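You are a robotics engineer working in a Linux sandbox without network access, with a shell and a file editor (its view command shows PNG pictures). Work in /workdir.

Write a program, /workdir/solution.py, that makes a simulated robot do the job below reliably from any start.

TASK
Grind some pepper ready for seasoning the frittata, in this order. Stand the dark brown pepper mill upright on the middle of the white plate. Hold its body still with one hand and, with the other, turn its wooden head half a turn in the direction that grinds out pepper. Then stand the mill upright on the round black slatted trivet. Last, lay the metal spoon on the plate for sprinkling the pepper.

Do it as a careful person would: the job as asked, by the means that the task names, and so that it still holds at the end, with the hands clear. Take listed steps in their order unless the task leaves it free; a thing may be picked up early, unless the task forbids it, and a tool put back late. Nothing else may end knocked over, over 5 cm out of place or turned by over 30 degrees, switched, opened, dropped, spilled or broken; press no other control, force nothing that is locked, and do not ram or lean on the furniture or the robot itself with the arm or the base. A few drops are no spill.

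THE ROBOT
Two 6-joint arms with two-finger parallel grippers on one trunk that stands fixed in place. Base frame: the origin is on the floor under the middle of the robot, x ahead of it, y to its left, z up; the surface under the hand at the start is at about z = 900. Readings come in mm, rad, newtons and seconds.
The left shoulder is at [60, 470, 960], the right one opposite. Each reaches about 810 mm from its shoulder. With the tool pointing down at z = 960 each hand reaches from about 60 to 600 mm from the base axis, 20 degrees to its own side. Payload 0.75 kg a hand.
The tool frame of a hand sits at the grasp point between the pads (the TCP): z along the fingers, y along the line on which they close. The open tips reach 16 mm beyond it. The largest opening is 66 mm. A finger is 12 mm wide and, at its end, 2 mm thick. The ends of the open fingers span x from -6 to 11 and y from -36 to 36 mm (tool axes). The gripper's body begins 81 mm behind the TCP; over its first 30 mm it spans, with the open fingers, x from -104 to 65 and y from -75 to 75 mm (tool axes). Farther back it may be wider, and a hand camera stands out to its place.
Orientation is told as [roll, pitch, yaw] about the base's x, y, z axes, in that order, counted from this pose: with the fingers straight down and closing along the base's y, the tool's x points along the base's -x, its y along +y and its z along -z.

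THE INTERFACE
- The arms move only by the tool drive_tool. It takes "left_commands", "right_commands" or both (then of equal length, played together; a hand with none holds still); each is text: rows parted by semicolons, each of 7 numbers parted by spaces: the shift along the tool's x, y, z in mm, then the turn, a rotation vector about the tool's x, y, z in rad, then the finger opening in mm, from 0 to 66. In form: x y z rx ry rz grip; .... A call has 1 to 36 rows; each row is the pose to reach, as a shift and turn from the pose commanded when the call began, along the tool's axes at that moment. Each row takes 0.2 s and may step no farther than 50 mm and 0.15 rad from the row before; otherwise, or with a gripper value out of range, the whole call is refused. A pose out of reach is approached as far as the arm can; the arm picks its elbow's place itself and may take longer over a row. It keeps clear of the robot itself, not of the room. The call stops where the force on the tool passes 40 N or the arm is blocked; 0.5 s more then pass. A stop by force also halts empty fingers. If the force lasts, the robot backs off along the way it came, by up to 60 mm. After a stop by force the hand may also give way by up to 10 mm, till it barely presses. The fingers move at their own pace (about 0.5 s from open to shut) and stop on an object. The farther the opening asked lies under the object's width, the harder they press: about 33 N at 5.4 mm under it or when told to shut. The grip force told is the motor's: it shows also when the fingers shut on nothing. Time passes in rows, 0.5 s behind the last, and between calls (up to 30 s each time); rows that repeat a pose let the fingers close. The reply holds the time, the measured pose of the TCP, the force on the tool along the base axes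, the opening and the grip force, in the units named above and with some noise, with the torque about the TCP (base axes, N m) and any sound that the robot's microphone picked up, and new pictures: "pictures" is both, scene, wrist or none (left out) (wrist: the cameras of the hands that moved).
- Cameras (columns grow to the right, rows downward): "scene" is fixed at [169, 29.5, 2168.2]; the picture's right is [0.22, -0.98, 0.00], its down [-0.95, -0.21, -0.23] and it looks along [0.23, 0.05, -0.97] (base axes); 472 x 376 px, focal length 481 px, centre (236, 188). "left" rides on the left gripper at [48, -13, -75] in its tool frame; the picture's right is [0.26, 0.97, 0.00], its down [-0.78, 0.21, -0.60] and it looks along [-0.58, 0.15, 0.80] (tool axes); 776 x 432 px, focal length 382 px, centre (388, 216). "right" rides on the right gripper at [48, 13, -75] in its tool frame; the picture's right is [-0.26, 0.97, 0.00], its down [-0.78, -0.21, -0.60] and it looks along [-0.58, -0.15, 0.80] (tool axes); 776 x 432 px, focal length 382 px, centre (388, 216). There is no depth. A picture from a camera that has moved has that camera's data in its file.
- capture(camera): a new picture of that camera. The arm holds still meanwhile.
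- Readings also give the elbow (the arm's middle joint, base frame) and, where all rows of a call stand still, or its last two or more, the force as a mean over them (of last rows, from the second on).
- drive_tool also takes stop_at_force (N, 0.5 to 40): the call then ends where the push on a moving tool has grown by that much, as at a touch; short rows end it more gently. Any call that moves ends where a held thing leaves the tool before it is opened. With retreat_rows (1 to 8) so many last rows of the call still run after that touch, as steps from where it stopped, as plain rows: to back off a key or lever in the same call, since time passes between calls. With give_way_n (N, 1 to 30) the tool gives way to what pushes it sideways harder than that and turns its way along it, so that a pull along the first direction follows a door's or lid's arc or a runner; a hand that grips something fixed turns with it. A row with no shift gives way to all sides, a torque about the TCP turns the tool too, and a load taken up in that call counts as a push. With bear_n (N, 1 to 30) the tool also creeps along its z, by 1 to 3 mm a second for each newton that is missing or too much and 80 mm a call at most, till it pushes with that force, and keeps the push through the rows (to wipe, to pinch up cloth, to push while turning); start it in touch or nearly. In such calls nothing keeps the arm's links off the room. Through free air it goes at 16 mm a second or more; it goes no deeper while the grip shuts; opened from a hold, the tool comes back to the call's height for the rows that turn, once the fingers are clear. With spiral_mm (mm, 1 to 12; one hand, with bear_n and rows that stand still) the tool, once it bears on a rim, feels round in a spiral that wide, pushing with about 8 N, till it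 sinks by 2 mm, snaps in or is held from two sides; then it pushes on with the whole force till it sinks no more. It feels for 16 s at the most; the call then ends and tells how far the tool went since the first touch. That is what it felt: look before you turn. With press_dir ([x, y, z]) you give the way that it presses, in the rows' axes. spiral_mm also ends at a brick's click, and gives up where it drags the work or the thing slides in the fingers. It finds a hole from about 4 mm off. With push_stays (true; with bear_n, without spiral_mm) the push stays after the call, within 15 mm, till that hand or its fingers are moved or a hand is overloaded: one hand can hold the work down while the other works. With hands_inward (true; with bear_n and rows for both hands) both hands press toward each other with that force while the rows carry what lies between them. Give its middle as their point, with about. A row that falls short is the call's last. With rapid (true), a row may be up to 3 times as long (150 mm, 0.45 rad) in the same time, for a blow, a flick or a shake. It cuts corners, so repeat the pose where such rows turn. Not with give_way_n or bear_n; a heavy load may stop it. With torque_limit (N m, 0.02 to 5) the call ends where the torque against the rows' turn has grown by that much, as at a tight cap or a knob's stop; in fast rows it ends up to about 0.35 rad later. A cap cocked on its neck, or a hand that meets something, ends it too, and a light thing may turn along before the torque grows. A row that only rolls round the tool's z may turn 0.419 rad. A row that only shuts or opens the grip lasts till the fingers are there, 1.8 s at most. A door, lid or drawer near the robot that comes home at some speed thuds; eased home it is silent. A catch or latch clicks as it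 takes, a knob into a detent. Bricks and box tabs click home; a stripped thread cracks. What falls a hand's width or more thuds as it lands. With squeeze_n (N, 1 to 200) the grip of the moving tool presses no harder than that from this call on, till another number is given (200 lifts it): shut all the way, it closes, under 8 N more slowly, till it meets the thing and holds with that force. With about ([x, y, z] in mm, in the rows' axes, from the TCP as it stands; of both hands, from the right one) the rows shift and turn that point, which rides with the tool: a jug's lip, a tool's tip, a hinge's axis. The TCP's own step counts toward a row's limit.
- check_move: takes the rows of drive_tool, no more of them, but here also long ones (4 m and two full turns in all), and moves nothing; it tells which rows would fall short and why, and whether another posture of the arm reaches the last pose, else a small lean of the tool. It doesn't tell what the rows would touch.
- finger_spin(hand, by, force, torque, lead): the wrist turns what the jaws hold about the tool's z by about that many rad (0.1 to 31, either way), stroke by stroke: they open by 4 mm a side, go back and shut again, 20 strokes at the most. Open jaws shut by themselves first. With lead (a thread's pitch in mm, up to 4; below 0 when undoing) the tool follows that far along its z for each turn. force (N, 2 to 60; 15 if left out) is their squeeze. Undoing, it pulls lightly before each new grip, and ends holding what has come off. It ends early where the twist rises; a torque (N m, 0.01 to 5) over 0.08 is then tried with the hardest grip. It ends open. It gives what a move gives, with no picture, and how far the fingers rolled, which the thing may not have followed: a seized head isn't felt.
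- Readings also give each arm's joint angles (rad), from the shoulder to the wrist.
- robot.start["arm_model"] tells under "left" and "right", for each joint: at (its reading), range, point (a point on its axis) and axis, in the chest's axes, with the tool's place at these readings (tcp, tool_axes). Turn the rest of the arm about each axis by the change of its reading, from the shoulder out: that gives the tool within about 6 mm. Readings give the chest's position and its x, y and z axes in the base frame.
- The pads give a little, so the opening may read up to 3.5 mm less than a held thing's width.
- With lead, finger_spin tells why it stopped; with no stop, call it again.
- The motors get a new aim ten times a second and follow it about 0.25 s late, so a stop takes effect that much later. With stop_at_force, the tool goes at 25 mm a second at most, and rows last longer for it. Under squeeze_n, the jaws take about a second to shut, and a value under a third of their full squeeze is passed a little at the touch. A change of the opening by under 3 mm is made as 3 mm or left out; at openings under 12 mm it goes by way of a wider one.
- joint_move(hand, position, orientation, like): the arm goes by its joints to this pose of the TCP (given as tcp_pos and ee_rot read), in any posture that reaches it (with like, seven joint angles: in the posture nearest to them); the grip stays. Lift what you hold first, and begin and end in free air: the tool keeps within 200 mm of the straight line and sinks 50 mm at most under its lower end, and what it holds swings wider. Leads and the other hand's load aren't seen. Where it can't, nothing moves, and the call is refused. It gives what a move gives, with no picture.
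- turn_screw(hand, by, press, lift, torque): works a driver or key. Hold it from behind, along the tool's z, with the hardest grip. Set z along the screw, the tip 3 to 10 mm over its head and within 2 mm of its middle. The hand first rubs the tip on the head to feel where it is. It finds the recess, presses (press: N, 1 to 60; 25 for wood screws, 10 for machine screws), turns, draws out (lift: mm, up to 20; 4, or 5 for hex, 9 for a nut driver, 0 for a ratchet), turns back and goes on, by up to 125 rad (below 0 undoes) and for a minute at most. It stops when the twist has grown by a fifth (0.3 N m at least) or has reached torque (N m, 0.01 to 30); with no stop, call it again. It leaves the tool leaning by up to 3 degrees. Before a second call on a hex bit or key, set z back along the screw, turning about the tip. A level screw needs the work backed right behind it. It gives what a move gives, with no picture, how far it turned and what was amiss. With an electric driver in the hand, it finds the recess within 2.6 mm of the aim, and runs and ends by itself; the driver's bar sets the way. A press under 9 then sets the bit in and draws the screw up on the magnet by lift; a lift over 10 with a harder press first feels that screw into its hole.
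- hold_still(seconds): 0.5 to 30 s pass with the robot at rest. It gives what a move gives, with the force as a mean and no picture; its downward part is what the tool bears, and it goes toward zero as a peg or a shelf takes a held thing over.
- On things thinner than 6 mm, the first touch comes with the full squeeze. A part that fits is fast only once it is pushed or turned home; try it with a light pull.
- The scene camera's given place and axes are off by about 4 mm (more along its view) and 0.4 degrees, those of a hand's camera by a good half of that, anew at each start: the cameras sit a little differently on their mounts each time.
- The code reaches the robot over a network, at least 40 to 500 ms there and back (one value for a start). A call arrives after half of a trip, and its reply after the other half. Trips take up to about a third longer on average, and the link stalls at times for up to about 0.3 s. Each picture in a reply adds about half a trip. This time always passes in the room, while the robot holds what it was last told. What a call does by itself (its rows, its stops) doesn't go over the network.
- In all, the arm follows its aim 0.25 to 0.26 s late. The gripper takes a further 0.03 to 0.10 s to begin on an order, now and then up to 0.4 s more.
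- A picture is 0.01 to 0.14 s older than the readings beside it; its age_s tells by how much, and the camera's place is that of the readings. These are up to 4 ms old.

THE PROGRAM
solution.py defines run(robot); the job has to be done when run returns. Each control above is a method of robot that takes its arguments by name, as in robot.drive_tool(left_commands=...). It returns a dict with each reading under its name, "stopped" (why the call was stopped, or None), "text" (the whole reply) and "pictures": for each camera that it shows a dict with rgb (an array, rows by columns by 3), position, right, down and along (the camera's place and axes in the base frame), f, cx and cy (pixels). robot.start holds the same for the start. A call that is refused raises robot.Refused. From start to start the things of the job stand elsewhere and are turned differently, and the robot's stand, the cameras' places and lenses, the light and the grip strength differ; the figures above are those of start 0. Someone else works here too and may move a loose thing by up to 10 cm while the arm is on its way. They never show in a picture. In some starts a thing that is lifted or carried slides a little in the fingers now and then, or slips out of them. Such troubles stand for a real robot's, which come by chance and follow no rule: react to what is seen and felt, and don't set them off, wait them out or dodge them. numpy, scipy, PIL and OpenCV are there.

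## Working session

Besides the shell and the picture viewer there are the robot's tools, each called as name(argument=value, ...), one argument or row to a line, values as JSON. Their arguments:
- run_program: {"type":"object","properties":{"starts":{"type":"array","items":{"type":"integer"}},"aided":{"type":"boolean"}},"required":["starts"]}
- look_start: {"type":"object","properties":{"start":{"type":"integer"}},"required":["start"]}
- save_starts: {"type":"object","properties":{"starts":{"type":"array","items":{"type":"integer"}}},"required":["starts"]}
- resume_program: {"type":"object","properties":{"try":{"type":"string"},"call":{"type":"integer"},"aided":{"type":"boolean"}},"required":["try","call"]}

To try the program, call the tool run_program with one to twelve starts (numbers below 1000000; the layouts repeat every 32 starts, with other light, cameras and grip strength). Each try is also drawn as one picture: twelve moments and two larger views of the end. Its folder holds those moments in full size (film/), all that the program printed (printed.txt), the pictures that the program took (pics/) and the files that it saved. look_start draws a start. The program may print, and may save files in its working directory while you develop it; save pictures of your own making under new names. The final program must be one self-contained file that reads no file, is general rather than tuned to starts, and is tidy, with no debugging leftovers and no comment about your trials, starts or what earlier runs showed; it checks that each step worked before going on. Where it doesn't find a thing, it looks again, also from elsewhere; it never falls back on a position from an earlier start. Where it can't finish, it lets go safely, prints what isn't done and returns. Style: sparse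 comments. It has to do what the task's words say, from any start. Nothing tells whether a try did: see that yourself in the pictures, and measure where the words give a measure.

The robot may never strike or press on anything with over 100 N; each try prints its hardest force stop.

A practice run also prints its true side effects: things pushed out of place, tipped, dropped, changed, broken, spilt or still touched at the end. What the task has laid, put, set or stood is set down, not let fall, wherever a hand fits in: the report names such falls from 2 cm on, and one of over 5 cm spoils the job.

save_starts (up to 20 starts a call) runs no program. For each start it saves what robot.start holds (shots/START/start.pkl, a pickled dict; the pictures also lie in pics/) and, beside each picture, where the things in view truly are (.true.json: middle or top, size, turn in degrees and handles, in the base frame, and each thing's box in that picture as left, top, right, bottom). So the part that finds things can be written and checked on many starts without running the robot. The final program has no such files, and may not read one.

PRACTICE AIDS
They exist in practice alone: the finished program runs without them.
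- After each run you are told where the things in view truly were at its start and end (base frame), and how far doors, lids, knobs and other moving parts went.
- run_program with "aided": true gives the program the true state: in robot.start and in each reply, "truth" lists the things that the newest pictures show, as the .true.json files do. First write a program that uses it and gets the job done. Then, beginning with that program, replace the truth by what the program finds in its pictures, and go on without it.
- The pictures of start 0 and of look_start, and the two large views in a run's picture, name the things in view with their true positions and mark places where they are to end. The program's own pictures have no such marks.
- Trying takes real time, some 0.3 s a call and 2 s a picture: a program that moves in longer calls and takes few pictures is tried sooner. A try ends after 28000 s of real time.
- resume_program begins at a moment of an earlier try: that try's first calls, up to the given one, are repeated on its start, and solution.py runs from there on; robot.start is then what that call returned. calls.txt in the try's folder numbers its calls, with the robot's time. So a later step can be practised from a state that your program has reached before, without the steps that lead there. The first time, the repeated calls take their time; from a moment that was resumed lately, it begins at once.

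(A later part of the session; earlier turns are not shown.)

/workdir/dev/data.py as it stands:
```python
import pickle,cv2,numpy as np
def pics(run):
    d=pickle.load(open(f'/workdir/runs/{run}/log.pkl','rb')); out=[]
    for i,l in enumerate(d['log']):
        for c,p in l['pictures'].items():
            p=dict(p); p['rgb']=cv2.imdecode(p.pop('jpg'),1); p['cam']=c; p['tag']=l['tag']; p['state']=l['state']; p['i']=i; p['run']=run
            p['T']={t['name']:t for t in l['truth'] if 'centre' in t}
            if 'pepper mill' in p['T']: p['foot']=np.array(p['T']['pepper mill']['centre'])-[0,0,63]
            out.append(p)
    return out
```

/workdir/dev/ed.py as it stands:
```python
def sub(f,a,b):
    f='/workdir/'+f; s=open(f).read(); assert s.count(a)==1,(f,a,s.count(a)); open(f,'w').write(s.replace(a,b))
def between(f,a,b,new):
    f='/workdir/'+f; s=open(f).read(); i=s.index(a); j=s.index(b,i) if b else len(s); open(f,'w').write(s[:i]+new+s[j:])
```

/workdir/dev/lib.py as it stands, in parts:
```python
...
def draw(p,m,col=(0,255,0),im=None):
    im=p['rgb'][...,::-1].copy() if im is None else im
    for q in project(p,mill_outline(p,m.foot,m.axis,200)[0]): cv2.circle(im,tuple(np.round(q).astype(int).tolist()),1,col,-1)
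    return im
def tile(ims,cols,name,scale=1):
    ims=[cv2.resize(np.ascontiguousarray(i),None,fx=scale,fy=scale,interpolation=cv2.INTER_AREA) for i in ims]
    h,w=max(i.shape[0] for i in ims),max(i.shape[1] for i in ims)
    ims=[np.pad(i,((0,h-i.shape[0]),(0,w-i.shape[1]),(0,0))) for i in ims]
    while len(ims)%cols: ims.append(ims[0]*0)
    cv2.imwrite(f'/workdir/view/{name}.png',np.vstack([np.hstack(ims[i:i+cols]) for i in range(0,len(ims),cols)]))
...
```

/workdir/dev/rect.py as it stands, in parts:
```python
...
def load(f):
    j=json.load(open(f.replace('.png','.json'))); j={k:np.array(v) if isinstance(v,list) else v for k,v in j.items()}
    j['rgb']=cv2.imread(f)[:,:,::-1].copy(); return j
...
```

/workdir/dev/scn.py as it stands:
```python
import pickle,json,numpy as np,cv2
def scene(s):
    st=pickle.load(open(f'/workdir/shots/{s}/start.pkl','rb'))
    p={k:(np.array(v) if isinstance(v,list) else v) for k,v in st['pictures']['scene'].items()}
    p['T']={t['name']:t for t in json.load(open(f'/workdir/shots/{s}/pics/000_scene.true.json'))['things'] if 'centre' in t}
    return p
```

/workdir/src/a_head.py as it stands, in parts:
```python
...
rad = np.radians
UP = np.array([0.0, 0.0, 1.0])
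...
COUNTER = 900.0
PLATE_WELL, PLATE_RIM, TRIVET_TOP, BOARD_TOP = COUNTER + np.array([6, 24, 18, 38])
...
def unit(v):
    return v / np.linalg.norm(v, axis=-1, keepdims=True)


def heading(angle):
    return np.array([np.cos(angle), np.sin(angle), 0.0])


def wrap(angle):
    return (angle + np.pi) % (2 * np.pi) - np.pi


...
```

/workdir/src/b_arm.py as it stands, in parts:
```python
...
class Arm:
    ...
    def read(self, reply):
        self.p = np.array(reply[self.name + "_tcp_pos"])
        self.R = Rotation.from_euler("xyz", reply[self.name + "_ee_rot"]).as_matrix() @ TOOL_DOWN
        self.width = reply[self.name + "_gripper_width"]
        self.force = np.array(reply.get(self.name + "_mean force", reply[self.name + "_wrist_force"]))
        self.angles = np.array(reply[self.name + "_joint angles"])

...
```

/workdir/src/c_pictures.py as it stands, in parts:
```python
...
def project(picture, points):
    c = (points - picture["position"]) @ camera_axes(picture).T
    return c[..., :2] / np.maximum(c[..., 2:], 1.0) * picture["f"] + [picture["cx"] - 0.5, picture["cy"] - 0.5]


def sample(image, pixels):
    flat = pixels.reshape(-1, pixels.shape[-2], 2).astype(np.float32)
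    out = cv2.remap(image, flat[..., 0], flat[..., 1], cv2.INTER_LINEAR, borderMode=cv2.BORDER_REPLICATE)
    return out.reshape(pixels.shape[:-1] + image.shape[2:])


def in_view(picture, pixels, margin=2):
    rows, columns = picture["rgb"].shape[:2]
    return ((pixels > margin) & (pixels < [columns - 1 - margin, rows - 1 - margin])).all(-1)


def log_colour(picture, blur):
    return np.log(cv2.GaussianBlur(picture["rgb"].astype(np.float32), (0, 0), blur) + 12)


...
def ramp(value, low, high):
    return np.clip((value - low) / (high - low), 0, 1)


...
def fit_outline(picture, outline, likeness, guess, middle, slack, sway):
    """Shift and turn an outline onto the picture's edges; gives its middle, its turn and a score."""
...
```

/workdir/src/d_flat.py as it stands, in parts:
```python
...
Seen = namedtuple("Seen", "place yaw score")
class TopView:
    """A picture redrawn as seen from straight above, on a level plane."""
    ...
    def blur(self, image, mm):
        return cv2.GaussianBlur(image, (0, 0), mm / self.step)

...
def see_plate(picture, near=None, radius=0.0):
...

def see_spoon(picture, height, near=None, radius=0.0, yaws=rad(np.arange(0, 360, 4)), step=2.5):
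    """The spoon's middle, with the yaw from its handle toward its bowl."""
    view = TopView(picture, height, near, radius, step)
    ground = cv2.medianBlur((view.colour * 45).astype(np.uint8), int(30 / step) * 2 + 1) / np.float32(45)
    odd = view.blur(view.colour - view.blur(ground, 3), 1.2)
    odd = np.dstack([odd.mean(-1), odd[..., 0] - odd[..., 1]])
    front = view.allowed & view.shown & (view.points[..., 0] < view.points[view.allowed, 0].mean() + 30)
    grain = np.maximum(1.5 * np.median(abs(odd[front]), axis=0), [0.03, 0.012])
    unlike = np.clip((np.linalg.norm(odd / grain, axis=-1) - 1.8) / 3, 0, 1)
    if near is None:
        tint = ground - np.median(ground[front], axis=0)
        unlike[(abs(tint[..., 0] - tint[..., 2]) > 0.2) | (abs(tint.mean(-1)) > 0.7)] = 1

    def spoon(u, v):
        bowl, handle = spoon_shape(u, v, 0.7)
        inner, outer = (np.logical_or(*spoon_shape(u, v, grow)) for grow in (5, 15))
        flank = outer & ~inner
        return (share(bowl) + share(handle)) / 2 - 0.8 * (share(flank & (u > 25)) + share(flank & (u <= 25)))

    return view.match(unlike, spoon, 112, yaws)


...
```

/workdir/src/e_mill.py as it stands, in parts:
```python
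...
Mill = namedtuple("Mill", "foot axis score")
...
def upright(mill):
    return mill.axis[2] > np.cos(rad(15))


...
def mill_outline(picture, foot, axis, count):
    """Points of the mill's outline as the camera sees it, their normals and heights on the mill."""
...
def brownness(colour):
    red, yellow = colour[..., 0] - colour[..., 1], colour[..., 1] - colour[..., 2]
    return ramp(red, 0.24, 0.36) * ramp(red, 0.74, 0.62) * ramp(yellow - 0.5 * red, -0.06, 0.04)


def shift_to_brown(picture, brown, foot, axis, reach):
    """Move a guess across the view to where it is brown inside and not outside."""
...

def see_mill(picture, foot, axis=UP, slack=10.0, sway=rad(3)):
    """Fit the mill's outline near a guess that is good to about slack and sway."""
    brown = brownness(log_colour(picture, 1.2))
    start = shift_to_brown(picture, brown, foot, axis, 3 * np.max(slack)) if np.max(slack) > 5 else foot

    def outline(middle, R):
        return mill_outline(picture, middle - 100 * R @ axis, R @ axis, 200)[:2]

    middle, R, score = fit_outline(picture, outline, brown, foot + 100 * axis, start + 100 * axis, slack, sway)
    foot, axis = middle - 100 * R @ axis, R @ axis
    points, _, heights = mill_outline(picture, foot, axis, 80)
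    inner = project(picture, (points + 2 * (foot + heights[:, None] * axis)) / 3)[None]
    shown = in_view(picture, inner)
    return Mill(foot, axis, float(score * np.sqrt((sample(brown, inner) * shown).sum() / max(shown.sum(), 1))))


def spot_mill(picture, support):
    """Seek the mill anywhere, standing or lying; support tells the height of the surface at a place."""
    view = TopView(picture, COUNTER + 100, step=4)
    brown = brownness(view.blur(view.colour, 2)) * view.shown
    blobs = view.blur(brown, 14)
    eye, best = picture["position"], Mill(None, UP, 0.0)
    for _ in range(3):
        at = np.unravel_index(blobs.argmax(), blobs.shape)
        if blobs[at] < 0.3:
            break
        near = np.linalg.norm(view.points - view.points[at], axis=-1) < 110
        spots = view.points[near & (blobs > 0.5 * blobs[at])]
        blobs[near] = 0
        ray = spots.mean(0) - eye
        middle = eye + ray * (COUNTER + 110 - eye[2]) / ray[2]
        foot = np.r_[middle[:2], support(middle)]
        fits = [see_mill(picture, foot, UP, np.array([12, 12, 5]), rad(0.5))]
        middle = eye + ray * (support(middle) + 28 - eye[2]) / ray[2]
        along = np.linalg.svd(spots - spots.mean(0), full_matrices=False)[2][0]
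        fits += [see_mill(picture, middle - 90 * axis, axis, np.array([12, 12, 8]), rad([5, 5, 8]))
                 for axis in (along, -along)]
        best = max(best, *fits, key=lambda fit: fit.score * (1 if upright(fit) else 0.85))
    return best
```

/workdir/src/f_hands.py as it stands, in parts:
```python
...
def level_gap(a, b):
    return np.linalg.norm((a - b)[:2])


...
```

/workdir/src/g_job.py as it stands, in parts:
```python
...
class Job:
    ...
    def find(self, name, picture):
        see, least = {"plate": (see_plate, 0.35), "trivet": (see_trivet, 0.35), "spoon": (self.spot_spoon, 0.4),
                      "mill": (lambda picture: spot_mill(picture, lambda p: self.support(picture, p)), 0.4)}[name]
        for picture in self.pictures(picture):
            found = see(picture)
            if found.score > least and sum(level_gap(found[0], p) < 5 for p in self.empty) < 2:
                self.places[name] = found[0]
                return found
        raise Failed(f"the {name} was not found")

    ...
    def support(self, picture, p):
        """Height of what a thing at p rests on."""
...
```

```bash
cd /workdir; f(){ awk -F'[][]' -v a=$2 -v b=$3 '$2>=a && $2<=b' runs/022_start$1/trace.txt | grep -v "head\|nut\|trivet" | cut -c1-140; }; f 37 34 44 | grep -v "see_mill scene"; echo; f 37 200 208; echo; f 44 178 193 | grep -v move; echo; f 51 24 30; python3 - <<'E'
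exec(open('/workdir/dev/lib.py').read())
import pickle
def P(run,i):
    L=pickle.load(open(f'/workdir/runs/{run}/log.pkl','rb'))['log']
    for l in L[i-1:]:
        if l['pictures']:
            p=list(l['pictures'].values())[0]; return cv2.imdecode(p['jpg'],1)[...,::-1]
tile([P('022_start37',207),P('022_start44',193),P('022_start51',30),cv2.resize(P('022_start44',180)[60:220,150:430],(756,432))],2,'drops',0.8)
E
```

```text
[34] move left [455.7  95.4 999.9] err [0.8 0.5 0.2] [-0.5 -0.1 -0.1] lean 29 st 0.88 w 65.9 F [ 1. -1.  6.]
[35] see_mill wrist 0.78 foot [545.  146.5 948.7] d [ 0.4 -2.6  0.1] axis [-43.6 -37.1]
[36] move left [482.2  94.6 951.9] err [-2.8 -1.   0.5] [ 0.2  0.  -0.1] lean 28 st 0.87 w 65.9 F [-13.  12.   2.]
[37]    TRUE pepper mill [497.0, 114.0, 945.0] tilt 89 yaw -51.0
[37]    TRUE dinner plate [371.0, 35.0, 913.0] tilt 0 yaw -8.0
[37] see_mill wrist 0.72 foot [545.1 145.  946.9] d [ 0.1 -1.5 -1.8] axis [-44.5 -36. ]
[38] grip left () w 39.5 [480.9  93.1 951.5]
[40]    TRUE pepper mill [499.0, 113.0, 945.0] tilt 89 yaw -54.0
[40]    TRUE dinner plate [371.0, 35.0, 912.0] tilt 0 yaw -9.0
[40] see_mill wrist 0.70 foot [547.2 143.  946.3] d [ 5.2 -1.7 -5.5] axis [-44.9 -35.6]
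[40] feel_grasp waist [1.  0.6 5.3] lean 66.4 side -1.5
[41] move left [481.   93.  965.7] err [-0.4  0.4 -4.9] [0.4 0.4 0.2] lean 28 st 0.88 w 39.5 F [  1.  -1. -10.]
[42] STOPPED drive_tool stopped in row 9 (left hand): the held thing left the tool; the commanded pose is now the measured one
[43] FAILED the left arm stopped: stopped in row 9 (left hand): the held thing left the tool; the commanded pose is now the measured one

[200] move right [ 356.9  -67.5 1038.2] err [-0.1  0.4  0.2] [ 0.1  0.1 -0.1] lean 14 st 0.87 w 65.9 F [ -1.  -2. -10.]
[201] move right [ 335.2 -208.1 1160.2] err [-0.1 -0.6  1.2] [0.1 0.  0.1] lean 14 st 0.85 w 65.9 F [ -2.  -1. -10.]
[202] move right [ 295.1 -469.9 1190.2] err [ 0.5  1.2 -0.9] [ 0.  -0.2  0.2] lean 0 st 0.81 w 65.9 F [ -8.   0. -14.]
[203]    TRUE spoon [372.0, -35.0, 925.0] tilt 12 yaw -145.0
[203] see_plate 0.81 [369.2  26.8 924. ] 0
[203] see_spoon 0.56 [371.6 -45.8 920. ] 220
[203] see_spoon 0.35 [ 682.  -520.4  910. ] 156
[204] move right [ 298.8 -106.9 1040. ] err [0.4 0.9 1.1] [0.4 0.1 0.3] lean 10 st 0.80 w 65.9 F [ -8. -14.  -6.]
[205] see_spoon 0.23 [374.1 -39.3 920. ] 220
[205] fit_spoon 0.53 [378.7 -35.1 918.2] d [ 4.6  4.2 -1.8] -141
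[206] move right [301.1 -98.2 973.2] err [-2.2  0.6 -1.3] [-0.   0.2  0.4] lean 16 st 0.73 w 65.9 F [2. 3. 7.]
[207] fit_spoon 0.45 [381.8 -28.  918.4] d [3.1 7.2 0.2] -141
[207] FAILED the spoon is not where it was
[208] move right [ 290.  -106.4 1008.7] err [-1.4 -0.6 -0.5] [-0.2  0.2 -0.2] lean 16 st 0.74 w 65.9 F [  0.  -1. -10.]

[182]    TRUE spoon [407.0, -116.0, 909.0] tilt 2 yaw -21.0
[182] see_plate 0.85 [374.1  45.7 924. ] 0
[182] see_spoon 0.30 [459.4 -59.8 920. ] 36
[182] see_spoon 0.37 [ 393.  -121.8  910. ] 336
[187] see_spoon 0.31 [489.9 114.2 920. ] 300
[187] see_spoon 0.31 [ 394.7 -122.3  910. ] 336
[188] see_spoon 0.34 [446.3 176.6 920. ] 336
[188] see_spoon 0.39 [447.3 148.4 910. ] 148
[191] see_spoon 0.54 [279.7 -28.5 920. ] 272
[191] see_spoon 0.27 [629.8 357.5 910. ] 196
[193] see_spoon 0.31 [235.  -28.7 920. ] 260
[193] fit_spoon 0.31 [232.3 -31.  915.8] d [-2.6 -2.3 -4.2] -95
[193] FAILED the spoon is not where it was

[24] move right [ 420.5 -162.9 1067.2] err [-1.1  1.1  2.1] [ 0.2 -0.   0.1] lean 65 st 0.58 w 66.0 F [12. 11. -1.]
[25] move right [ 387.1 -189.5 1095. ] err [ 1.3 -0.7  1.3] [ 0.2 -0.1 -0.1] lean 65 st 0.55 w 66.0 F [11. 11.  1.]
[26] move right [ 355.6 -288.1 1160. ] err [ 0.2 -0.7  2.6] [ 0.3 -0.4  0.1] lean 65 st 0.54 w 66.0 F [ 2.  3. -9.]
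[27] move right [ 294.8 -469.9 1190. ] err [0.1 0.3 2.1] [ 0.1 -0.6  0.4] lean 0 st 0.81 w 66.0 F [-10.   1. -14.]
[28]    TRUE pepper mill [437.0, -148.0, 974.0] tilt 13 yaw -67.0
[28] see_plate 0.91 [ 383.2 -139.6  924. ] 0
[28] see_mill scene 0.42 foot [ 627.3 -366.5  939.5] d [20.4  0.2  1.5] axis [-0.  -0.1]
[28] see_mill scene 0.34 foot [ 585.9 -306.4  970.6] d [25.2 11.5  4.6] axis [ 36.6 -44.1]
[28] see_mill scene 0.32 foot [ 415.3 -138.2  905.2] d [-9.9  1.  -0.8] axis [-0.1 -0.1]
[28] see_mill scene 0.45 foot [ 605.1 -340.6  970.8] d [18.3  0.3  4.8] axis [ 3.5 57.1]
[28] see_mill scene 0.39 foot [ 616.5 -161.6  961.6] d [-13.6   4.6  -4.4] axis [ -3.6 -57.1]
[29] move right [ 479.8 -393.4 1056.8] err [ 0.2  1.9 -0.9] [ 0.3 -0.2  0.2] lean 55 st 0.56 w 66.0 F [1. 0. 8.]
[30] see_mill wrist 0.09 foot [ 637.5 -349.3  946.1] d [10.2 17.2  6.6] axis [-0.4  0.1]
[30] see_mill wrist 0.08 foot [ 658.3 -352.3  953.9] d [31.  14.2 14.4] axis [0.5 4.1]
[30] see_mill wrist 0.09 foot [ 630.6 -348.4  947.2] d [ 3.2 18.1  7.7] axis [ 0.5 -0.7]
[30] FAILED the mill is not where it was
```

View /workdir/view/drops.png

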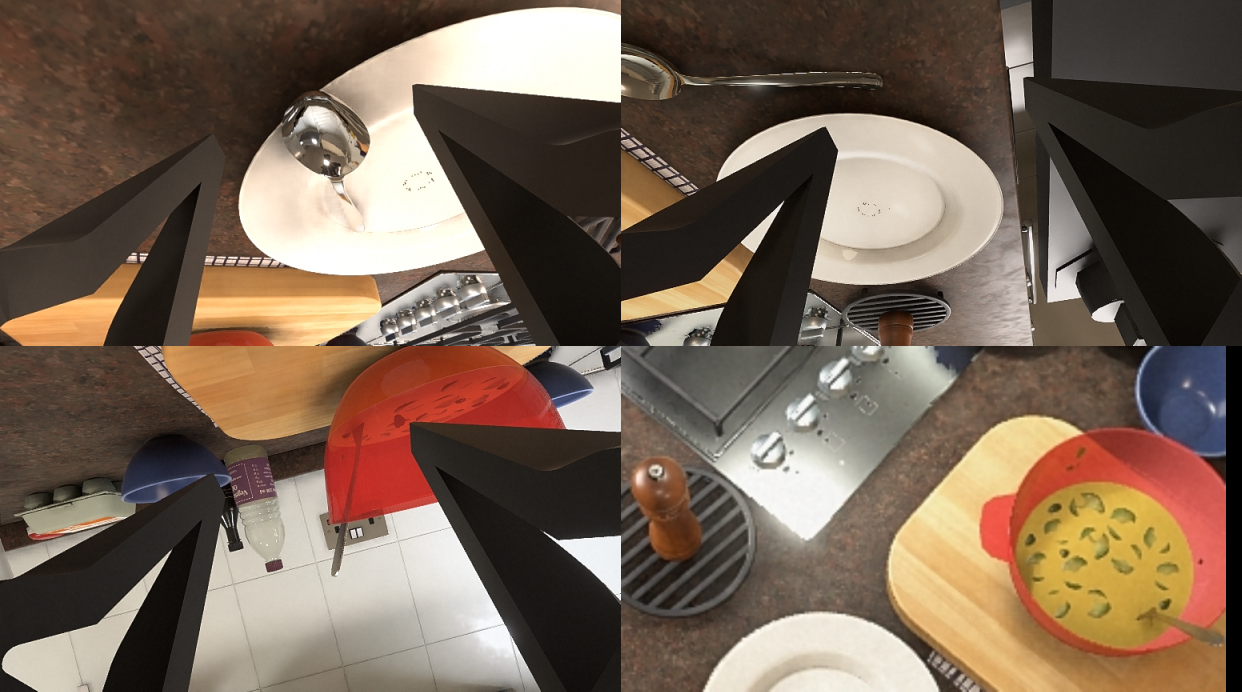

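```bash
cd /workdir && cat > /tmp/e4.py <<'E'
exec(open('/workdir/dev/ed.py').read())
between('src/e_mill.py','def spot_mill',None,'''def spot_mill(picture, support):
    """Seek the mill anywhere, standing, leaning or lying; support tells the surface's height at a place."""
    view = TopView(picture, COUNTER + 100, step=4)
    brown = brownness(view.blur(view.colour, 2)) * view.shown
    blobs = view.blur(brown, 14)
    eye, best = picture["position"], Mill(None, UP, 0.0)
    for _ in range(4):
        at = np.unravel_index(blobs.argmax(), blobs.shape)
        if blobs[at] < 0.3:
            break
        near = np.linalg.norm(view.points - view.points[at], axis=-1) < 110
        spots = view.points[near & (blobs > 0.5 * blobs[at])]
        blobs[near] = 0
        ray = spots.mean(0) - eye
        middle = eye + ray * (COUNTER + 110 - eye[2]) / ray[2]
        foot = np.r_[middle[:2], support(middle)]
        fits = [see_mill(picture, foot, UP, np.array([12, 12, 5]), sway) for sway in (rad(0.5), rad(8))]
        middle = eye + ray * (support(middle) + 28 - eye[2]) / ray[2]
        along = np.linalg.svd(spots - spots.mean(0), full_matrices=False)[2][0]
        fits += [see_mill(picture, middle - 90 * axis, axis, np.array([12, 12, 8]), rad([5, 5, 8]))
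                 for axis in (along, -along)]
        fits[1:] = [fit._replace(score=0.8 * fit.score) for fit in fits[1:]]
        best = max(best, *fits, key=lambda fit: fit.score)
    return best


''')
sub('src/e_mill.py','np.cos(rad(15))','np.cos(rad(25))')
E
python3 /tmp/e4.py; cat > dev/t_spot.py <<'E'
exec(open('/workdir/dev/lib.py').read())
import pickle,re,multiprocessing as mp
def load(l,c):
    p=dict(l['pictures'][c]); p['rgb']=cv2.imdecode(p.pop('jpg'),1); return p
def one(d):
    L=pickle.load(open(d+'/log.pkl','rb'))['log']; T=open(d+'/trace.txt').read(); out=[]
    job=Job.__new__(Job); job.places={}
    last=None
    for i,l in enumerate(L):
        for t in l['truth']:
            if 'centre' in t and t['name'] in('dinner plate','trivet'): job.places[t['name'].split()[-1]]=np.array(t['centre'])
            if 'centre' in t and t['name']=='pepper mill': last=t
        if 'scene' not in l['pictures'] or last is None or T.count(f'[{i+1}] see_mill scene')==0: continue
        if min(l['state'][a+'_gripper_width'] for a in('left','right'))<60: continue
        p=load(l,'scene'); F=[]
        def sm(*a,**k): r=see0(*a,**k); F.append(r); return r
        globals()['see_mill']=sm
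        m=spot_mill(p,lambda q:job.support(p,q)); globals()['see_mill']=see0
        err=lambda m:np.linalg.norm((m.foot+63*m.axis-last['centre'])[:2])
        false=[max([f.score for j,f in enumerate(F) if err(f)>120 and k(j%4)],default=0) for k in(lambda j:j==0,lambda j:j==1,lambda j:j>1)]
        out.append((d[14:],i+1,last['tilt'],round(m.score,2),round(err(m)),round(np.degrees(np.arccos(m.axis[2]))),*np.round(false,2).tolist()))
    return out
see0=see_mill
R=sum(mp.Pool(8).map(one,sorted(sum((glob.glob(f'/workdir/runs/{r}_*') for r in sys.argv[1:]),[]))),[])
print(len(R),'false max',np.array([r[6:] for r in R]).max(0).round(2).tolist(),'level min',sorted(r[3] for r in R if r[2]<4)[:8])
for r in R:
    if r[2]>3 or r[4]>22 or r[5]>3 or r[3]<.5: print(*r)
E
nproc; time OMP_NUM_THREADS=1 python3 dev/t_spot.py 016 017 019 021 022 2>&1 | awk '!s[$1 $3 $6]++' | tail -40
```

```text
2
170 false max [0.46, 0.46, 0.45] level min [0.37, 0.43, 0.46, 0.47, 0.49, 0.52, 0.52, 0.53]
016_start7 33 0 0.49 3 0 0.1 0.22 0.21
017_start1 22 101 0.56 7 95 0.23 0.41 0.38
017_start1 55 101 0.58 8 94 0.2 0.4 0.37
017_start1 121 101 0.55 7 93 0.22 0.42 0.37
017_start5 24 91 0.78 47 0 0.14 0.23 0.29
019_start1 22 82 0.61 5 87 0.2 0.38 0.39
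019_start10 22 95 0.69 14 92 0.24 0.35 0.34
019_start21 24 93 0.64 15 90 0.25 0.33 0.37
021_start25 38 0 0.43 6 0 0.25 0.22 0.21
022_start32 118 79 0.66 8 86 0.18 0.32 0.43
022_start35 110 84 0.68 9 86 0.3 0.37 0.37
022_start37 30 89 0.68 6 89 0.22 0.29 0.28
022_start37 50 79 0.62 8 80 0.21 0.27 0.25
022_start41 111 85 0.63 9 89 0.31 0.29 0.25
022_start44 30 0 0.37 15 0 0.3 0.32 0.37
022_start51 28 13 0.42 290 0 0.42 0.42 0.45
022_start51 35 13 0.61 8 13 0.41 0.43 0.45
real	1m32.560s
user	2m34.019s
sys	0m10.380s
```

```bash
cd /workdir && cat > /tmp/v.py <<'E'
exec(open('/workdir/dev/lib.py').read())
import pickle
ims=[]
for run,i in(('017_start5',24),('022_start44',30),('021_start25',38),('022_start51',28),('016_start7',33),('022_start44',182)):
    L=pickle.load(open(f'/workdir/runs/{run}/log.pkl','rb'))['log']; l=L[i-1]
    p=dict(l['pictures']['scene']); p['rgb']=cv2.imdecode(p.pop('jpg'),1)
    job=Job.__new__(Job); job.places={'plate':see_plate(p).place}
    m=spot_mill(p,lambda q:job.support(p,q)); print(run,m.foot,m.score,[ (t['name'],t['centre'],t['tilt']) for t in l['truth'] if t['name']=='pepper mill' and 'centre' in t])
    c=project(p,np.array([450,job.places['plate'][1]-50,920.])).astype(int)
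    P=dict(p,rgb=cv2.resize(p['rgb'],None,fx=3,fy=3,interpolation=cv2.INTER_CUBIC),f=p['f']*3,cx=p['cx']*3,cy=p['cy']*3)
    ims.append(draw(P,m)[3*(c[1]-90):3*(c[1]+70),3*(c[0]-85):3*(c[0]+85)])
tile(ims,3,'spots',0.8)
E
python3 /tmp/v.py
```

```text
017_start5 [ 356.7 -235.7  898.7] 0.779183009505173 [('pepper mill', [318.0, -209.0, 928.0], 91)]
022_start44 [444.1  59.9 907.4] 0.36690397668631847 [('pepper mill', [431.0, 52.0, 969.0], 0)]
021_start25 [368.2  86.9 904.1] 0.42803566476311167 [('pepper mill', [369.0, 81.0, 969.0], 0)]
022_start51 [ 627.3 -366.5  939.5] 0.4207737268052317 [('pepper mill', [437.0, -148.0, 974.0], 13)]
016_start7 [385.9  92.8 903.8] 0.4910178479616652 [('pepper mill', [388.0, 94.0, 969.0], 0)]
022_start44 [444.9 317.9 901.4] 0.8511318086106395 [('pepper mill', [452.0, 316.0, 981.0], 0)]
```

View /workdir/view/spots.png

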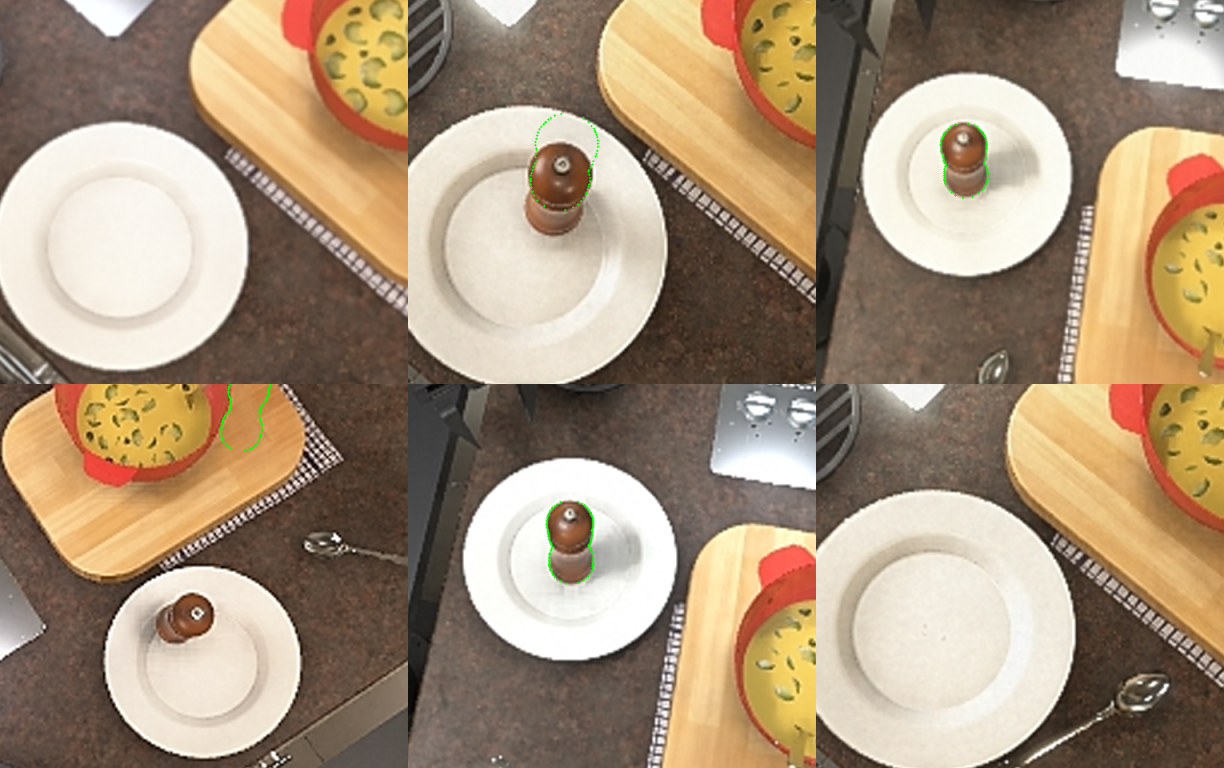

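```bash
cd /workdir && cat > /tmp/feat.py <<'E'
exec(open('/workdir/dev/lib.py').read())
import pickle,re,multiprocessing as mp
def load(l,c):
    p=dict(l['pictures'][c]); p['rgb']=cv2.imdecode(p.pop('jpg'),1); return p
def one(d):
    L=pickle.load(open(d+'/log.pkl','rb'))['log']; T=open(d+'/trace.txt').read(); out=[]
    job=Job.__new__(Job); job.places={}
    for i,l in enumerate(L):
        last=None
        for t in l['truth']:
            if 'centre' in t and t['name'] in('dinner plate','trivet'): job.places[t['name'].split()[-1]]=np.array(t['centre'])
            if 'centre' in t and t['name']=='pepper mill': last=t
        if 'scene' not in l['pictures'] or last is None or T.count(f'[{i+1}] see_mill scene')==0: continue
        if min(l['state'][a+'_gripper_width'] for a in('left','right'))<60: continue
        p=load(l,'scene'); F=[]
        def sm(*a,**k): r=see0(*a,**k); F.append(r); return r
        globals()['see_mill']=sm
        m=spot_mill(p,lambda q:job.support(p,q)); globals()['see_mill']=see0
        col=log_colour(p,1.2); brown=brownness(col); col=log_colour(p,.5)
        for j,f in enumerate(F):
            pts,nrm,h=mill_outline(p,f.foot,f.axis,80); cen=f.foot+h[:,None]*f.axis
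            inn=project(p,(pts+2*cen)/3)[None]; outp=project(p,pts+9*nrm)[None]
            b=sample(brown,inn)[0]; o=sample(brown,outp)[0]
            ci=sample(col,project(p,pts-6*nrm)[None])[0]; co=sample(col,project(p,pts+6*nrm)[None])[0]
            red=(ci[:,0]-ci[:,1])-(co[:,0]-co[:,1])
            e=np.linalg.norm((f.foot+63*f.axis-last['centre'])[:2])
            tilt=np.degrees(np.arccos(f.axis[2]))
            out.append((int(d[14:17]),int(d.split('start')[1]),i+1,j%4,e,abs(tilt-last['tilt']),f.score/max(np.sqrt(b.mean()),1e-3),b.mean(),b[h>130].mean() if (h>130).any() else 0,o.mean(),ramp(red,0,.08).mean()))
    return out
see0=see_mill
R=sum(mp.Pool(2).map(one,sorted(sum((glob.glob(f'/workdir/runs/{r}_*') for r in sys.argv[1:]),[]))),[])
np.save('/tmp/feat.npy',np.array(R))
E
OMP_NUM_THREADS=1 python3 /tmp/feat.py 015 016 017 019 021 022 2>&1 | tail -3; cat > /tmp/an.py <<'E'
import numpy as np
np.set_printoptions(precision=2,suppress=True,linewidth=200)
R=np.load('/tmp/feat.npy'); e,dt,edge,b,bh,o,red=R[:,4:].T
key=R[:,0]*1e6+R[:,1]*1e3+R[:,2]
true=(e<22)&(dt<9); false=e>120
for n,s in dict(old=edge*np.sqrt(b),edge=edge,head=edge*np.sqrt(bh),out=edge*np.sqrt(bh*(1-o)),red=edge*np.sqrt(bh)*red,both=edge*np.sqrt(bh*red*(1-o)),ered=edge*red).items():
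    T=np.sort([s[(key==k)&true].max() for k in np.unique(key[true])])
    print(n.ljust(5),T[:6],np.median(T).round(2),'false',[np.sort(s[false&m])[-3:] for m in(R[:,3]==0,R[:,3]==1,R[:,3]>1)])
E
python3 /tmp/an.py
```

```text
old   [0.   0.   0.   0.37 0.47 0.47] 0.78 false [array([0.45, 0.45, 0.46]), array([0.45, 0.45, 0.46]), array([0.45, 0.45, 0.45])]
edge  [0.   0.   0.   0.5  0.7  0.71] 0.92 false [array([0.56, 0.56, 0.57]), array([0.63, 0.63, 0.65]), array([0.57, 0.57, 0.59])]
head  [0.   0.   0.   0.   0.37 0.4 ] 0.64 false [array([0.44, 0.44, 0.45]), array([0.44, 0.45, 0.47]), array([0.43, 0.43, 0.43])]
out   [0.   0.   0.   0.   0.37 0.37] 0.62 false [array([0.35, 0.36, 0.36]), array([0.37, 0.37, 0.4 ]), array([0.37, 0.37, 0.38])]
red   [0.   0.   0.   0.   0.36 0.37] 0.6 false [array([0.15, 0.15, 0.15]), array([0.19, 0.2 , 0.21]), array([0.22, 0.22, 0.31])]
both  [0.   0.   0.   0.   0.35 0.37] 0.6 false [array([0.22, 0.22, 0.22]), array([0.23, 0.24, 0.25]), array([0.27, 0.27, 0.31])]
ered  [0.   0.   0.   0.31 0.59 0.59] 0.9 false [array([0.29, 0.31, 0.32]), array([0.43, 0.44, 0.46]), array([0.45, 0.46, 0.48])]
```

```bash
cd /workdir && cat >> /tmp/an.py <<'E'
print()
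for n,s in dict(a=edge*red*b**.5,b=edge*red*b**.25,c=edge*red*ramp if 0 else edge*red*np.clip(b/.5,0,1)).items():
    T=np.sort([s[(key==k)&true].max() for k in np.unique(key[true])])
    print(n.ljust(5),T[:10],np.median(T).round(2),'false',[np.sort(s[false&m])[-3:] for m in(R[:,3]==0,R[:,3]==1,R[:,3]>1)])
for k in np.unique(key):
    m=(key==k)&true
    if not m.any() or s[m].max()<.55:
        m=np.flatnonzero((key==k)&(e<120)); print(R[key==k][0,:3], R[m[s[m].argmax()],3:] if len(m) else None)
E
python3 /tmp/an.py | tail -n +8
```

```text
a     [0.   0.   0.   0.22 0.47 0.47 0.47 0.49 0.52 0.52] 0.73 false [array([0.14, 0.15, 0.16]), array([0.19, 0.2 , 0.2 ]), array([0.23, 0.23, 0.24])]
b     [0.   0.   0.   0.26 0.55 0.57 0.6  0.62 0.64 0.64] 0.81 false [array([0.2 , 0.2 , 0.22]), array([0.27, 0.27, 0.28]), array([0.28, 0.29, 0.33])]
c     [0.   0.   0.   0.31 0.47 0.48 0.48 0.52 0.56 0.57] 0.87 false [array([0.18, 0.19, 0.2 ]), array([0.23, 0.24, 0.24]), array([0.28, 0.28, 0.29])]
[16.  7. 33.] [0.   2.52 0.2  0.92 0.28 0.25 0.   1.  ]
[16.  7. 83.] [0.   2.74 0.21 0.93 0.26 0.19 0.   1.  ]
[21. 25. 38.] [1.   6.7  2.2  0.91 0.26 0.27 0.   1.  ]
[21. 25. 91.] [0.   5.21 0.18 0.91 0.26 0.24 0.   1.  ]
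[22. 44. 30.] [ 0.   15.4   0.09  0.5   0.54  0.    0.02  0.61]
[22. 51. 28.] [ 0.   23.86 12.91  0.53  0.35  0.49  0.07  0.62]
[22. 51. 42.] [ 0.   24.18 12.94  0.53  0.35  0.46  0.07  0.66]
[22. 51. 49.] [ 0.   23.87 12.9   0.55  0.35  0.49  0.09  0.61]
```

```bash
cd /workdir && cat > /tmp/e5.py <<'E'
exec(open('/workdir/dev/ed.py').read())
between('src/e_mill.py','def see_mill',None,'''def see_mill(picture, foot, axis=UP, slack=10.0, sway=rad(3)):
    """Fit the mill's outline near a guess that is good to about slack and sway."""
    brown = brownness(log_colour(picture, 1.2))

    def outline(middle, R):
        return mill_outline(picture, middle - 100 * R @ axis, R @ axis, 200)[:2]

    def fit(start):
        middle, R, score = fit_outline(picture, outline, brown, foot + 100 * axis, start + 100 * axis, slack, sway)
        mill = Mill(middle - 100 * R @ axis, R @ axis, score)
        points, _, heights = mill_outline(picture, mill.foot, mill.axis, 80)
        inner = project(picture, (points + 2 * (mill.foot + heights[:, None] * mill.axis)) / 3)[None]
        shown = in_view(picture, inner)
        return mill._replace(score=float(score * np.sqrt((sample(brown, inner) * shown).sum() / max(shown.sum(), 1))))

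    starts = [foot] + ([shift_to_brown(picture, brown, foot, axis, 3 * np.max(slack))] if np.max(slack) > 5 else [])
    return max(map(fit, starts), key=lambda mill: mill.score)


def stands_out(picture, mill):
    """The share of the mill's outline that is redder inside than outside."""
    points, normals, _ = mill_outline(picture, mill.foot, mill.axis, 80)
    colour = log_colour(picture, 0.5)
    inner, outer = sample(colour[..., 0] - colour[..., 1], project(picture, points + [-6 * normals, 6 * normals]))
    return ramp(inner - outer, 0, 0.08).mean()


def spot_mill(picture, support):
    """Seek the mill anywhere, standing, leaning or lying; support tells the surface's height at a place."""
    view = TopView(picture, COUNTER + 100, step=4)
    brown = brownness(view.blur(view.colour, 2)) * view.shown
    blobs, eye = view.blur(brown, 14), picture["position"]
    plumb, others = [], []
    for _ in range(4):
        at = np.unravel_index(blobs.argmax(), blobs.shape)
        if blobs[at] < 0.2:
            break
        near = np.linalg.norm(view.points - view.points[at], axis=-1) < 110
        spots = view.points[near & (blobs > 0.5 * blobs[at])]
        blobs[near] = 0
        ray = spots.mean(0) - eye
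        middle = eye + ray * (COUNTER + 130 - eye[2]) / ray[2]
        ground = support(middle)
        plumb.append((np.r_[middle[:2], ground], UP, np.array([12, 12, 5]), rad(0.5)))
        for axis in (unit(UP + 0.2 * heading(a)) for a in np.arange(4) * np.pi / 2):
            others.append((np.r_[(middle - 120 * axis)[:2], ground + 5], axis, 5, rad(6)))
        middle = eye + ray * (ground + 28 - eye[2]) / ray[2]
        along = np.linalg.svd(spots - spots.mean(0), full_matrices=False)[2][0]
        others += [(middle - 90 * axis, axis, np.array([12, 12, 8]), rad([5, 5, 8])) for axis in (along, -along)]
    best = Mill(None, UP, 0.0)
    for guesses, trust in ((plumb, 1.0), (others, 0.85)):
        for guess in guesses:
            mill = see_mill(picture, *guess)
            score = trust * mill.score * stands_out(picture, mill)
            if score > best.score:
                best = mill._replace(score=score)
        if best.score > 0.6:
            break
    return best


''')
sub('src/g_job.py','self.support(picture, p)), 0.4)','self.support(picture, p)), 0.3)')
sub('dev/t_spot.py',"false=[max([f.score for j,f in enumerate(F) if err(f)>120 and k(j%4)],default=0) for k in(lambda j:j==0,lambda j:j==1,lambda j:j>1)]","false=[max([f.score*stands_out(p,f) for f in F if err(f)>120],default=0),len(F)]")
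sub('dev/t_spot.py',"last=None\n    for i,l in enumerate(L):\n","for i,l in enumerate(L):\n        last=None\n")
sub('dev/t_spot.py',"Pool(8)","Pool(2)")
E
python3 /tmp/e5.py; time OMP_NUM_THREADS=1 python3 dev/t_spot.py 015 016 017 019 021 022 2>&1 | awk '!s[$1 $3 $6]++' | tail -40
```

```text
186 false max [0.26, 28.0] level min [np.float32(0.44), np.float32(0.46), np.float32(0.48), np.float32(0.48), np.float32(0.48), np.float32(0.51), np.float32(0.53), np.float32(0.54)]
016_start12 3 0 0.48 6 0 0.12 28.0
016_start7 33 0 0.48 3 0 0.14 28.0
017_start1 22 101 0.58 7 95 0.1 28.0
017_start1 55 101 0.59 8 94 0.1 28.0
017_start1 121 101 0.56 7 91 0.17 28.0
017_start5 24 91 0.62 47 0 0.04 4.0
019_start1 22 82 0.62 5 87 0.1 28.0
019_start10 22 95 0.7 14 92 0.16 28.0
019_start21 24 93 0.64 15 90 0.18 28.0
021_start25 38 0 0.44 6 3 0.14 28.0
021_start25 91 0 0.46 5 0 0.17 28.0
022_start32 118 79 0.68 8 86 0.19 28.0
022_start35 110 84 0.68 9 86 0.1 28.0
022_start37 30 89 0.7 6 89 0.11 28.0
022_start37 50 79 0.65 7 81 0.1 28.0
022_start41 111 85 0.65 10 89 0.12 28.0
022_start51 28 13 0.63 10 13 0.22 28.0
real	0m47.045s
user	1m24.931s
sys	0m3.403s
```

```bash
cd /workdir && cat > /tmp/e6.py <<'E'
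exec(open('/workdir/dev/ed.py').read())
between('src/e_mill.py','    plumb, others = [], []',None,'''    best = Mill(None, UP, 0.0)
    for _ in range(4):
        at = np.unravel_index(blobs.argmax(), blobs.shape)
        if blobs[at] < 0.2:
            break
        near = np.linalg.norm(view.points - view.points[at], axis=-1) < 110
        spots = view.points[near & (blobs > 0.5 * blobs[at])]
        blobs[near] = 0
        ray = spots.mean(0) - eye
        middle = eye + ray * (COUNTER + 130 - eye[2]) / ray[2]
        ground = support(middle)
        fits = [see_mill(picture, np.r_[middle[:2], ground], UP, np.array([12, 12, 5]), rad(0.5))]
        for axis in (unit(UP + 0.2 * heading(a)) for a in np.arange(4) * np.pi / 2):
            fits.append(see_mill(picture, np.r_[(middle - 120 * axis)[:2], ground + 5], axis, 5, rad(6)))
        middle = eye + ray * (ground + 28 - eye[2]) / ray[2]
        along = np.linalg.svd(spots - spots.mean(0), full_matrices=False)[2][0]
        for axis in (along, -along):
            fits.append(see_mill(picture, middle - 90 * axis, axis, np.array([12, 12, 8]), rad([5, 5, 8])))
        for mill, trust in zip(fits, [1.0] + 4 * [0.8] + 2 * [0.95]):
            score = trust * mill.score * stands_out(picture, mill)
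            if score > best.score:
                best = mill._replace(score=float(score))
    return best


''')
sub('src/g_job.py','self.support(picture, p)), 0.3)','self.support(picture, p)), 0.32)')
E
python3 /tmp/e6.py; OMP_NUM_THREADS=1 python3 dev/t_spot.py 015 016 017 019 021 022 2>&1 | awk '!s[$1 $3 $6]++' | tail -40; cat dev/t_scene.py | head -30
```

```text
186 false max [0.27, 28.0] level min [0.44, 0.46, 0.48, 0.48, 0.48, 0.51, 0.53, 0.54]
016_start12 3 0 0.48 6 0 0.12 28.0
016_start7 33 0 0.48 3 0 0.14 28.0
017_start1 22 101 0.65 7 95 0.1 28.0
017_start1 55 101 0.66 8 94 0.1 28.0
017_start1 121 101 0.63 7 91 0.17 28.0
017_start5 24 91 0.72 8 90 0.12 28.0
019_start1 22 82 0.7 5 87 0.1 28.0
019_start10 22 95 0.79 14 92 0.16 28.0
019_start21 24 93 0.72 15 90 0.18 28.0
021_start25 38 0 0.44 6 0 0.14 28.0
022_start32 118 79 0.76 8 86 0.19 28.0
022_start35 110 84 0.76 9 86 0.1 28.0
022_start37 30 89 0.78 6 89 0.11 28.0
022_start37 50 79 0.72 7 81 0.1 28.0
022_start41 111 85 0.72 10 89 0.12 28.0
022_start51 28 13 0.59 10 13 0.22 28.0
exec(open('/workdir/dev/lib.py').read())
import os
for s in sorted(int(x) for x in os.listdir('shots')):
    p=scene(s); T=p['T']
    a=see_plate(p); b=see_trivet(p); c=see_spoon(p,908); t0=time.time(); m=spot_mill(p,lambda q:932); t=time.time()-t0
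    e=lambda x,n:(x-T[n]['centre'])[:2] if n in T else np.zeros(2)*np.nan
    o=e(a.place,'dinner plate')
    E=[e(b.place,'trivet')-o,e(c.place,'spoon')-o,e(m.foot,'pepper mill')-o]
    if s>31 and (min(a.score,b.score)<.68 or c.score<.55) or m.score<0.6 or m.axis[2]<.9 or np.nanmax(np.abs(E))>7 or np.isnan(E).any():
        print(s,'%.2f %.2f %.2f %.2f'%(a.score,b.score,c.score,m.score),o,*E,m.axis,round(np.degrees(wrap(c.yaw-rad(T['spoon']['yaw'])))),p['position'].round(),'%.2f'%t)
```

```bash
cd /workdir && cat > /tmp/e7.py <<'E'
exec(open('/workdir/dev/ed.py').read())
sub('src/d_flat.py','''def see_spoon(picture, height, near=None, radius=0.0, yaws=rad(np.arange(0, 360, 4)), step=2.5):
    """The spoon's middle, with the yaw from its handle toward its bowl."""''','''def see_spoon(picture, height, near=None, radius=0.0, yaws=rad(np.arange(0, 360, 4)), step=2.5, before=None):
    """The spoon's middle and its yaw from handle to bowl; with before, only where the view has changed."""''')
sub('src/d_flat.py','''    if near is None:
        tint =''','''    if before:
        change = view.blur(view.colour - TopView(before, height, near, radius, step).colour, 1.2)
        unlike = np.minimum(unlike, ramp(np.linalg.norm(change - np.median(change[front], axis=0), axis=-1), 0.1, 0.25))
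    elif near is None:
        tint =''')
sub('src/d_flat.py','''    front = view.allowed & view.shown & (view.points[..., 0] < view.points[view.allowed, 0].mean() + 30)
''','''    front = view.allowed & view.shown & (view.points[..., 0] < view.points[view.allowed, 0].mean() + 30)
    if not front.any():
        return Seen(near, yaws[0], 0.0)
''')
E
python3 /tmp/e7.py; python3 dev/t_scene.py 2>&1 | cut -c1-110 | tail; cat > dev/t_spoon2.py <<'E'
exec(open('/workdir/dev/lib.py').read())
import pickle,re,multiprocessing as mp
def load(l,c):
    p=dict(l['pictures'][c]); p['rgb']=cv2.imdecode(p.pop('jpg'),1); return p
def one(d):
    L=pickle.load(open(d+'/log.pkl','rb'))['log']; T=open(d+'/trace.txt').read(); out=[]; before=None
    for i,l in enumerate(L):
        if 'scene' not in l['pictures'] or f'[{i+1}] see_spoon' not in T: continue
        t=[t for t in l['truth'] if t['name']=='spoon' and 'centre' in t]
        p=load(l,'scene'); pl=see_plate(p).place
        if not t: continue
        t=t[0]; before=before or p
        S=[see_spoon(p,COUNTER+10),see_spoon(p,PLATE_WELL+14,pl,70),see_spoon(p,COUNTER+15,before=before)]
        out.append((d[14:],i+1,round(level_gap(np.array(t['centre']),pl)),before is p,[(round(s.score,2),round(level_gap(s.place,np.array(t['centre']))),round(abs(np.degrees(wrap(s.yaw-rad(t['yaw'])))))) for s in S]))
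    return out
R=sum(mp.Pool(2).map(one,sorted(sum((glob.glob(f'/workdir/runs/{r}_*') for r in sys.argv[1:]),[]))),[])
for k in range(3): print(k,'true',sorted(r[4][k][0] for r in R if r[4][k][1]<25)[:9],'false',sorted(r[4][k][0] for r in R if r[4][k][1]>=25)[-6:])
for r in R:
    b=max(r[4])
    if b[0]<.5 or b[1]>22 or b[2]>8 or (45<r[2]<190): print(*r)
E
OMP_NUM_THREADS=1 python3 dev/t_spoon2.py 015 016 017 019 021 022
```

```text
35 0.83 0.79 0.61 0.57 [-6.4 -5.9] [nan nan] [ 4.3 -3.7] [ 0.4 -1.3] [0. 0. 1.] -5 [ 515.  298. 2128.] 1.44
39 0.90 0.77 0.73 0.46 [1.9 3.7] [ 1.6 -2.7] [0.2 0.5] [ 0.7 -1.3] [-0.  0.  1.] 0 [ 237.   28. 2192.] 1.37
40 0.94 0.69 0.59 0.47 [11.  12.2] [-2.1 -3.5] [1.9 2.9] [-0.9 -3. ] [-0. -0.  1.] -2 [ 410.  405. 2106.] 1.45
45 0.94 0.74 0.61 0.59 [ -4.2 -12. ] [-3.5 -1.6] [-1.   0.8] [0.5 1.8] [-0.  0.  1.] 0 [ 314.   35. 2152.] 1.3
46 0.84 0.80 0.65 0.59 [-0.1 -5. ] [0.  2.1] [0.9 0.1] [ 3.6 -0.5] [-0.  0.  1.] -3 [ 265.  -82. 2159.] 1.40
48 0.88 0.65 0.78 0.69 [4.5 2. ] [-0.7 -1. ] [-2.8 -0.2] [1.4 0.2] [-0.  0.  1.] 2 [ 285.   95. 2226.] 1.29
60 0.92 0.80 0.49 0.66 [15.1  3.8] [ 0.9 -0.7] [0.8 2.2] [-0.2  1.5] [-0. -0.  1.] 1 [ 420. -214. 2103.] 1.23
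62 0.82 0.79 0.46 0.65 [-4.9 -0. ] [-0.   0.9] [5.6 5.1] [ 2.5 -1.6] [-0.  0.  1.] 1 [ 303.  244. 2111.] 1.37
67 0.90 0.72 0.56 0.63 [-1.2  0.4] [nan nan] [2.4 0.2] [ 0.4 -0.8] [0. 0. 1.] -1 [ 398.  175. 2170.] 1.36
99 0.85 0.71 0.59 0.71 [ -6.4 -11.5] [nan nan] [ 0.1 -0.2] [2.9 0.2] [-0.  0.  1.] 3 [  51. -129. 2126.] 1.36
0 true [0.34, 0.35, 0.35, 0.37, 0.5, 0.54, 0.55, 0.57, 0.58] false [0.38, 0.38, 0.38, 0.38, 0.38, 0.47]
1 true [0.5, 0.53, 0.54, 0.54, 0.6, 0.61, 0.65, 0.65, 0.65] false [0.26, 0.27, 0.27, 0.27, 0.28, 0.29]
2 true [0.5, 0.53, 0.55, 0.55, 0.59, 0.6, 0.61, 0.61, 0.61] false [0.0, 0.0, 0.0, 0.0, 0.0, 0.12]
022_start35 173 60 False [(0.22, 337, 137), (0.6, 4, 3), (0.66, 8, 3)]
022_start37 203 62 False [(0.35, 576, 59), (0.54, 9, 5), (0.64, 10, 5)]
022_start37 212 62 False [(0.38, 579, 59), (0.53, 9, 5), (0.65, 10, 5)]
022_start37 221 62 False [(0.28, 576, 63), (0.5, 9, 5), (0.65, 10, 5)]
022_start37 230 62 False [(0.35, 576, 59), (0.54, 9, 5), (0.65, 10, 5)]
022_start44 182 165 False [(0.37, 15, 3), (0.2, 246, 97), (0.63, 16, 3)]
022_start44 198 165 False [(0.34, 15, 3), (0.2, 254, 101), (0.6, 16, 3)]
022_start44 214 165 False [(0.35, 15, 3), (0.2, 252, 89), (0.61, 16, 3)]
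022_start44 230 165 False [(0.35, 11, 1), (0.22, 252, 89), (0.61, 16, 3)]
```

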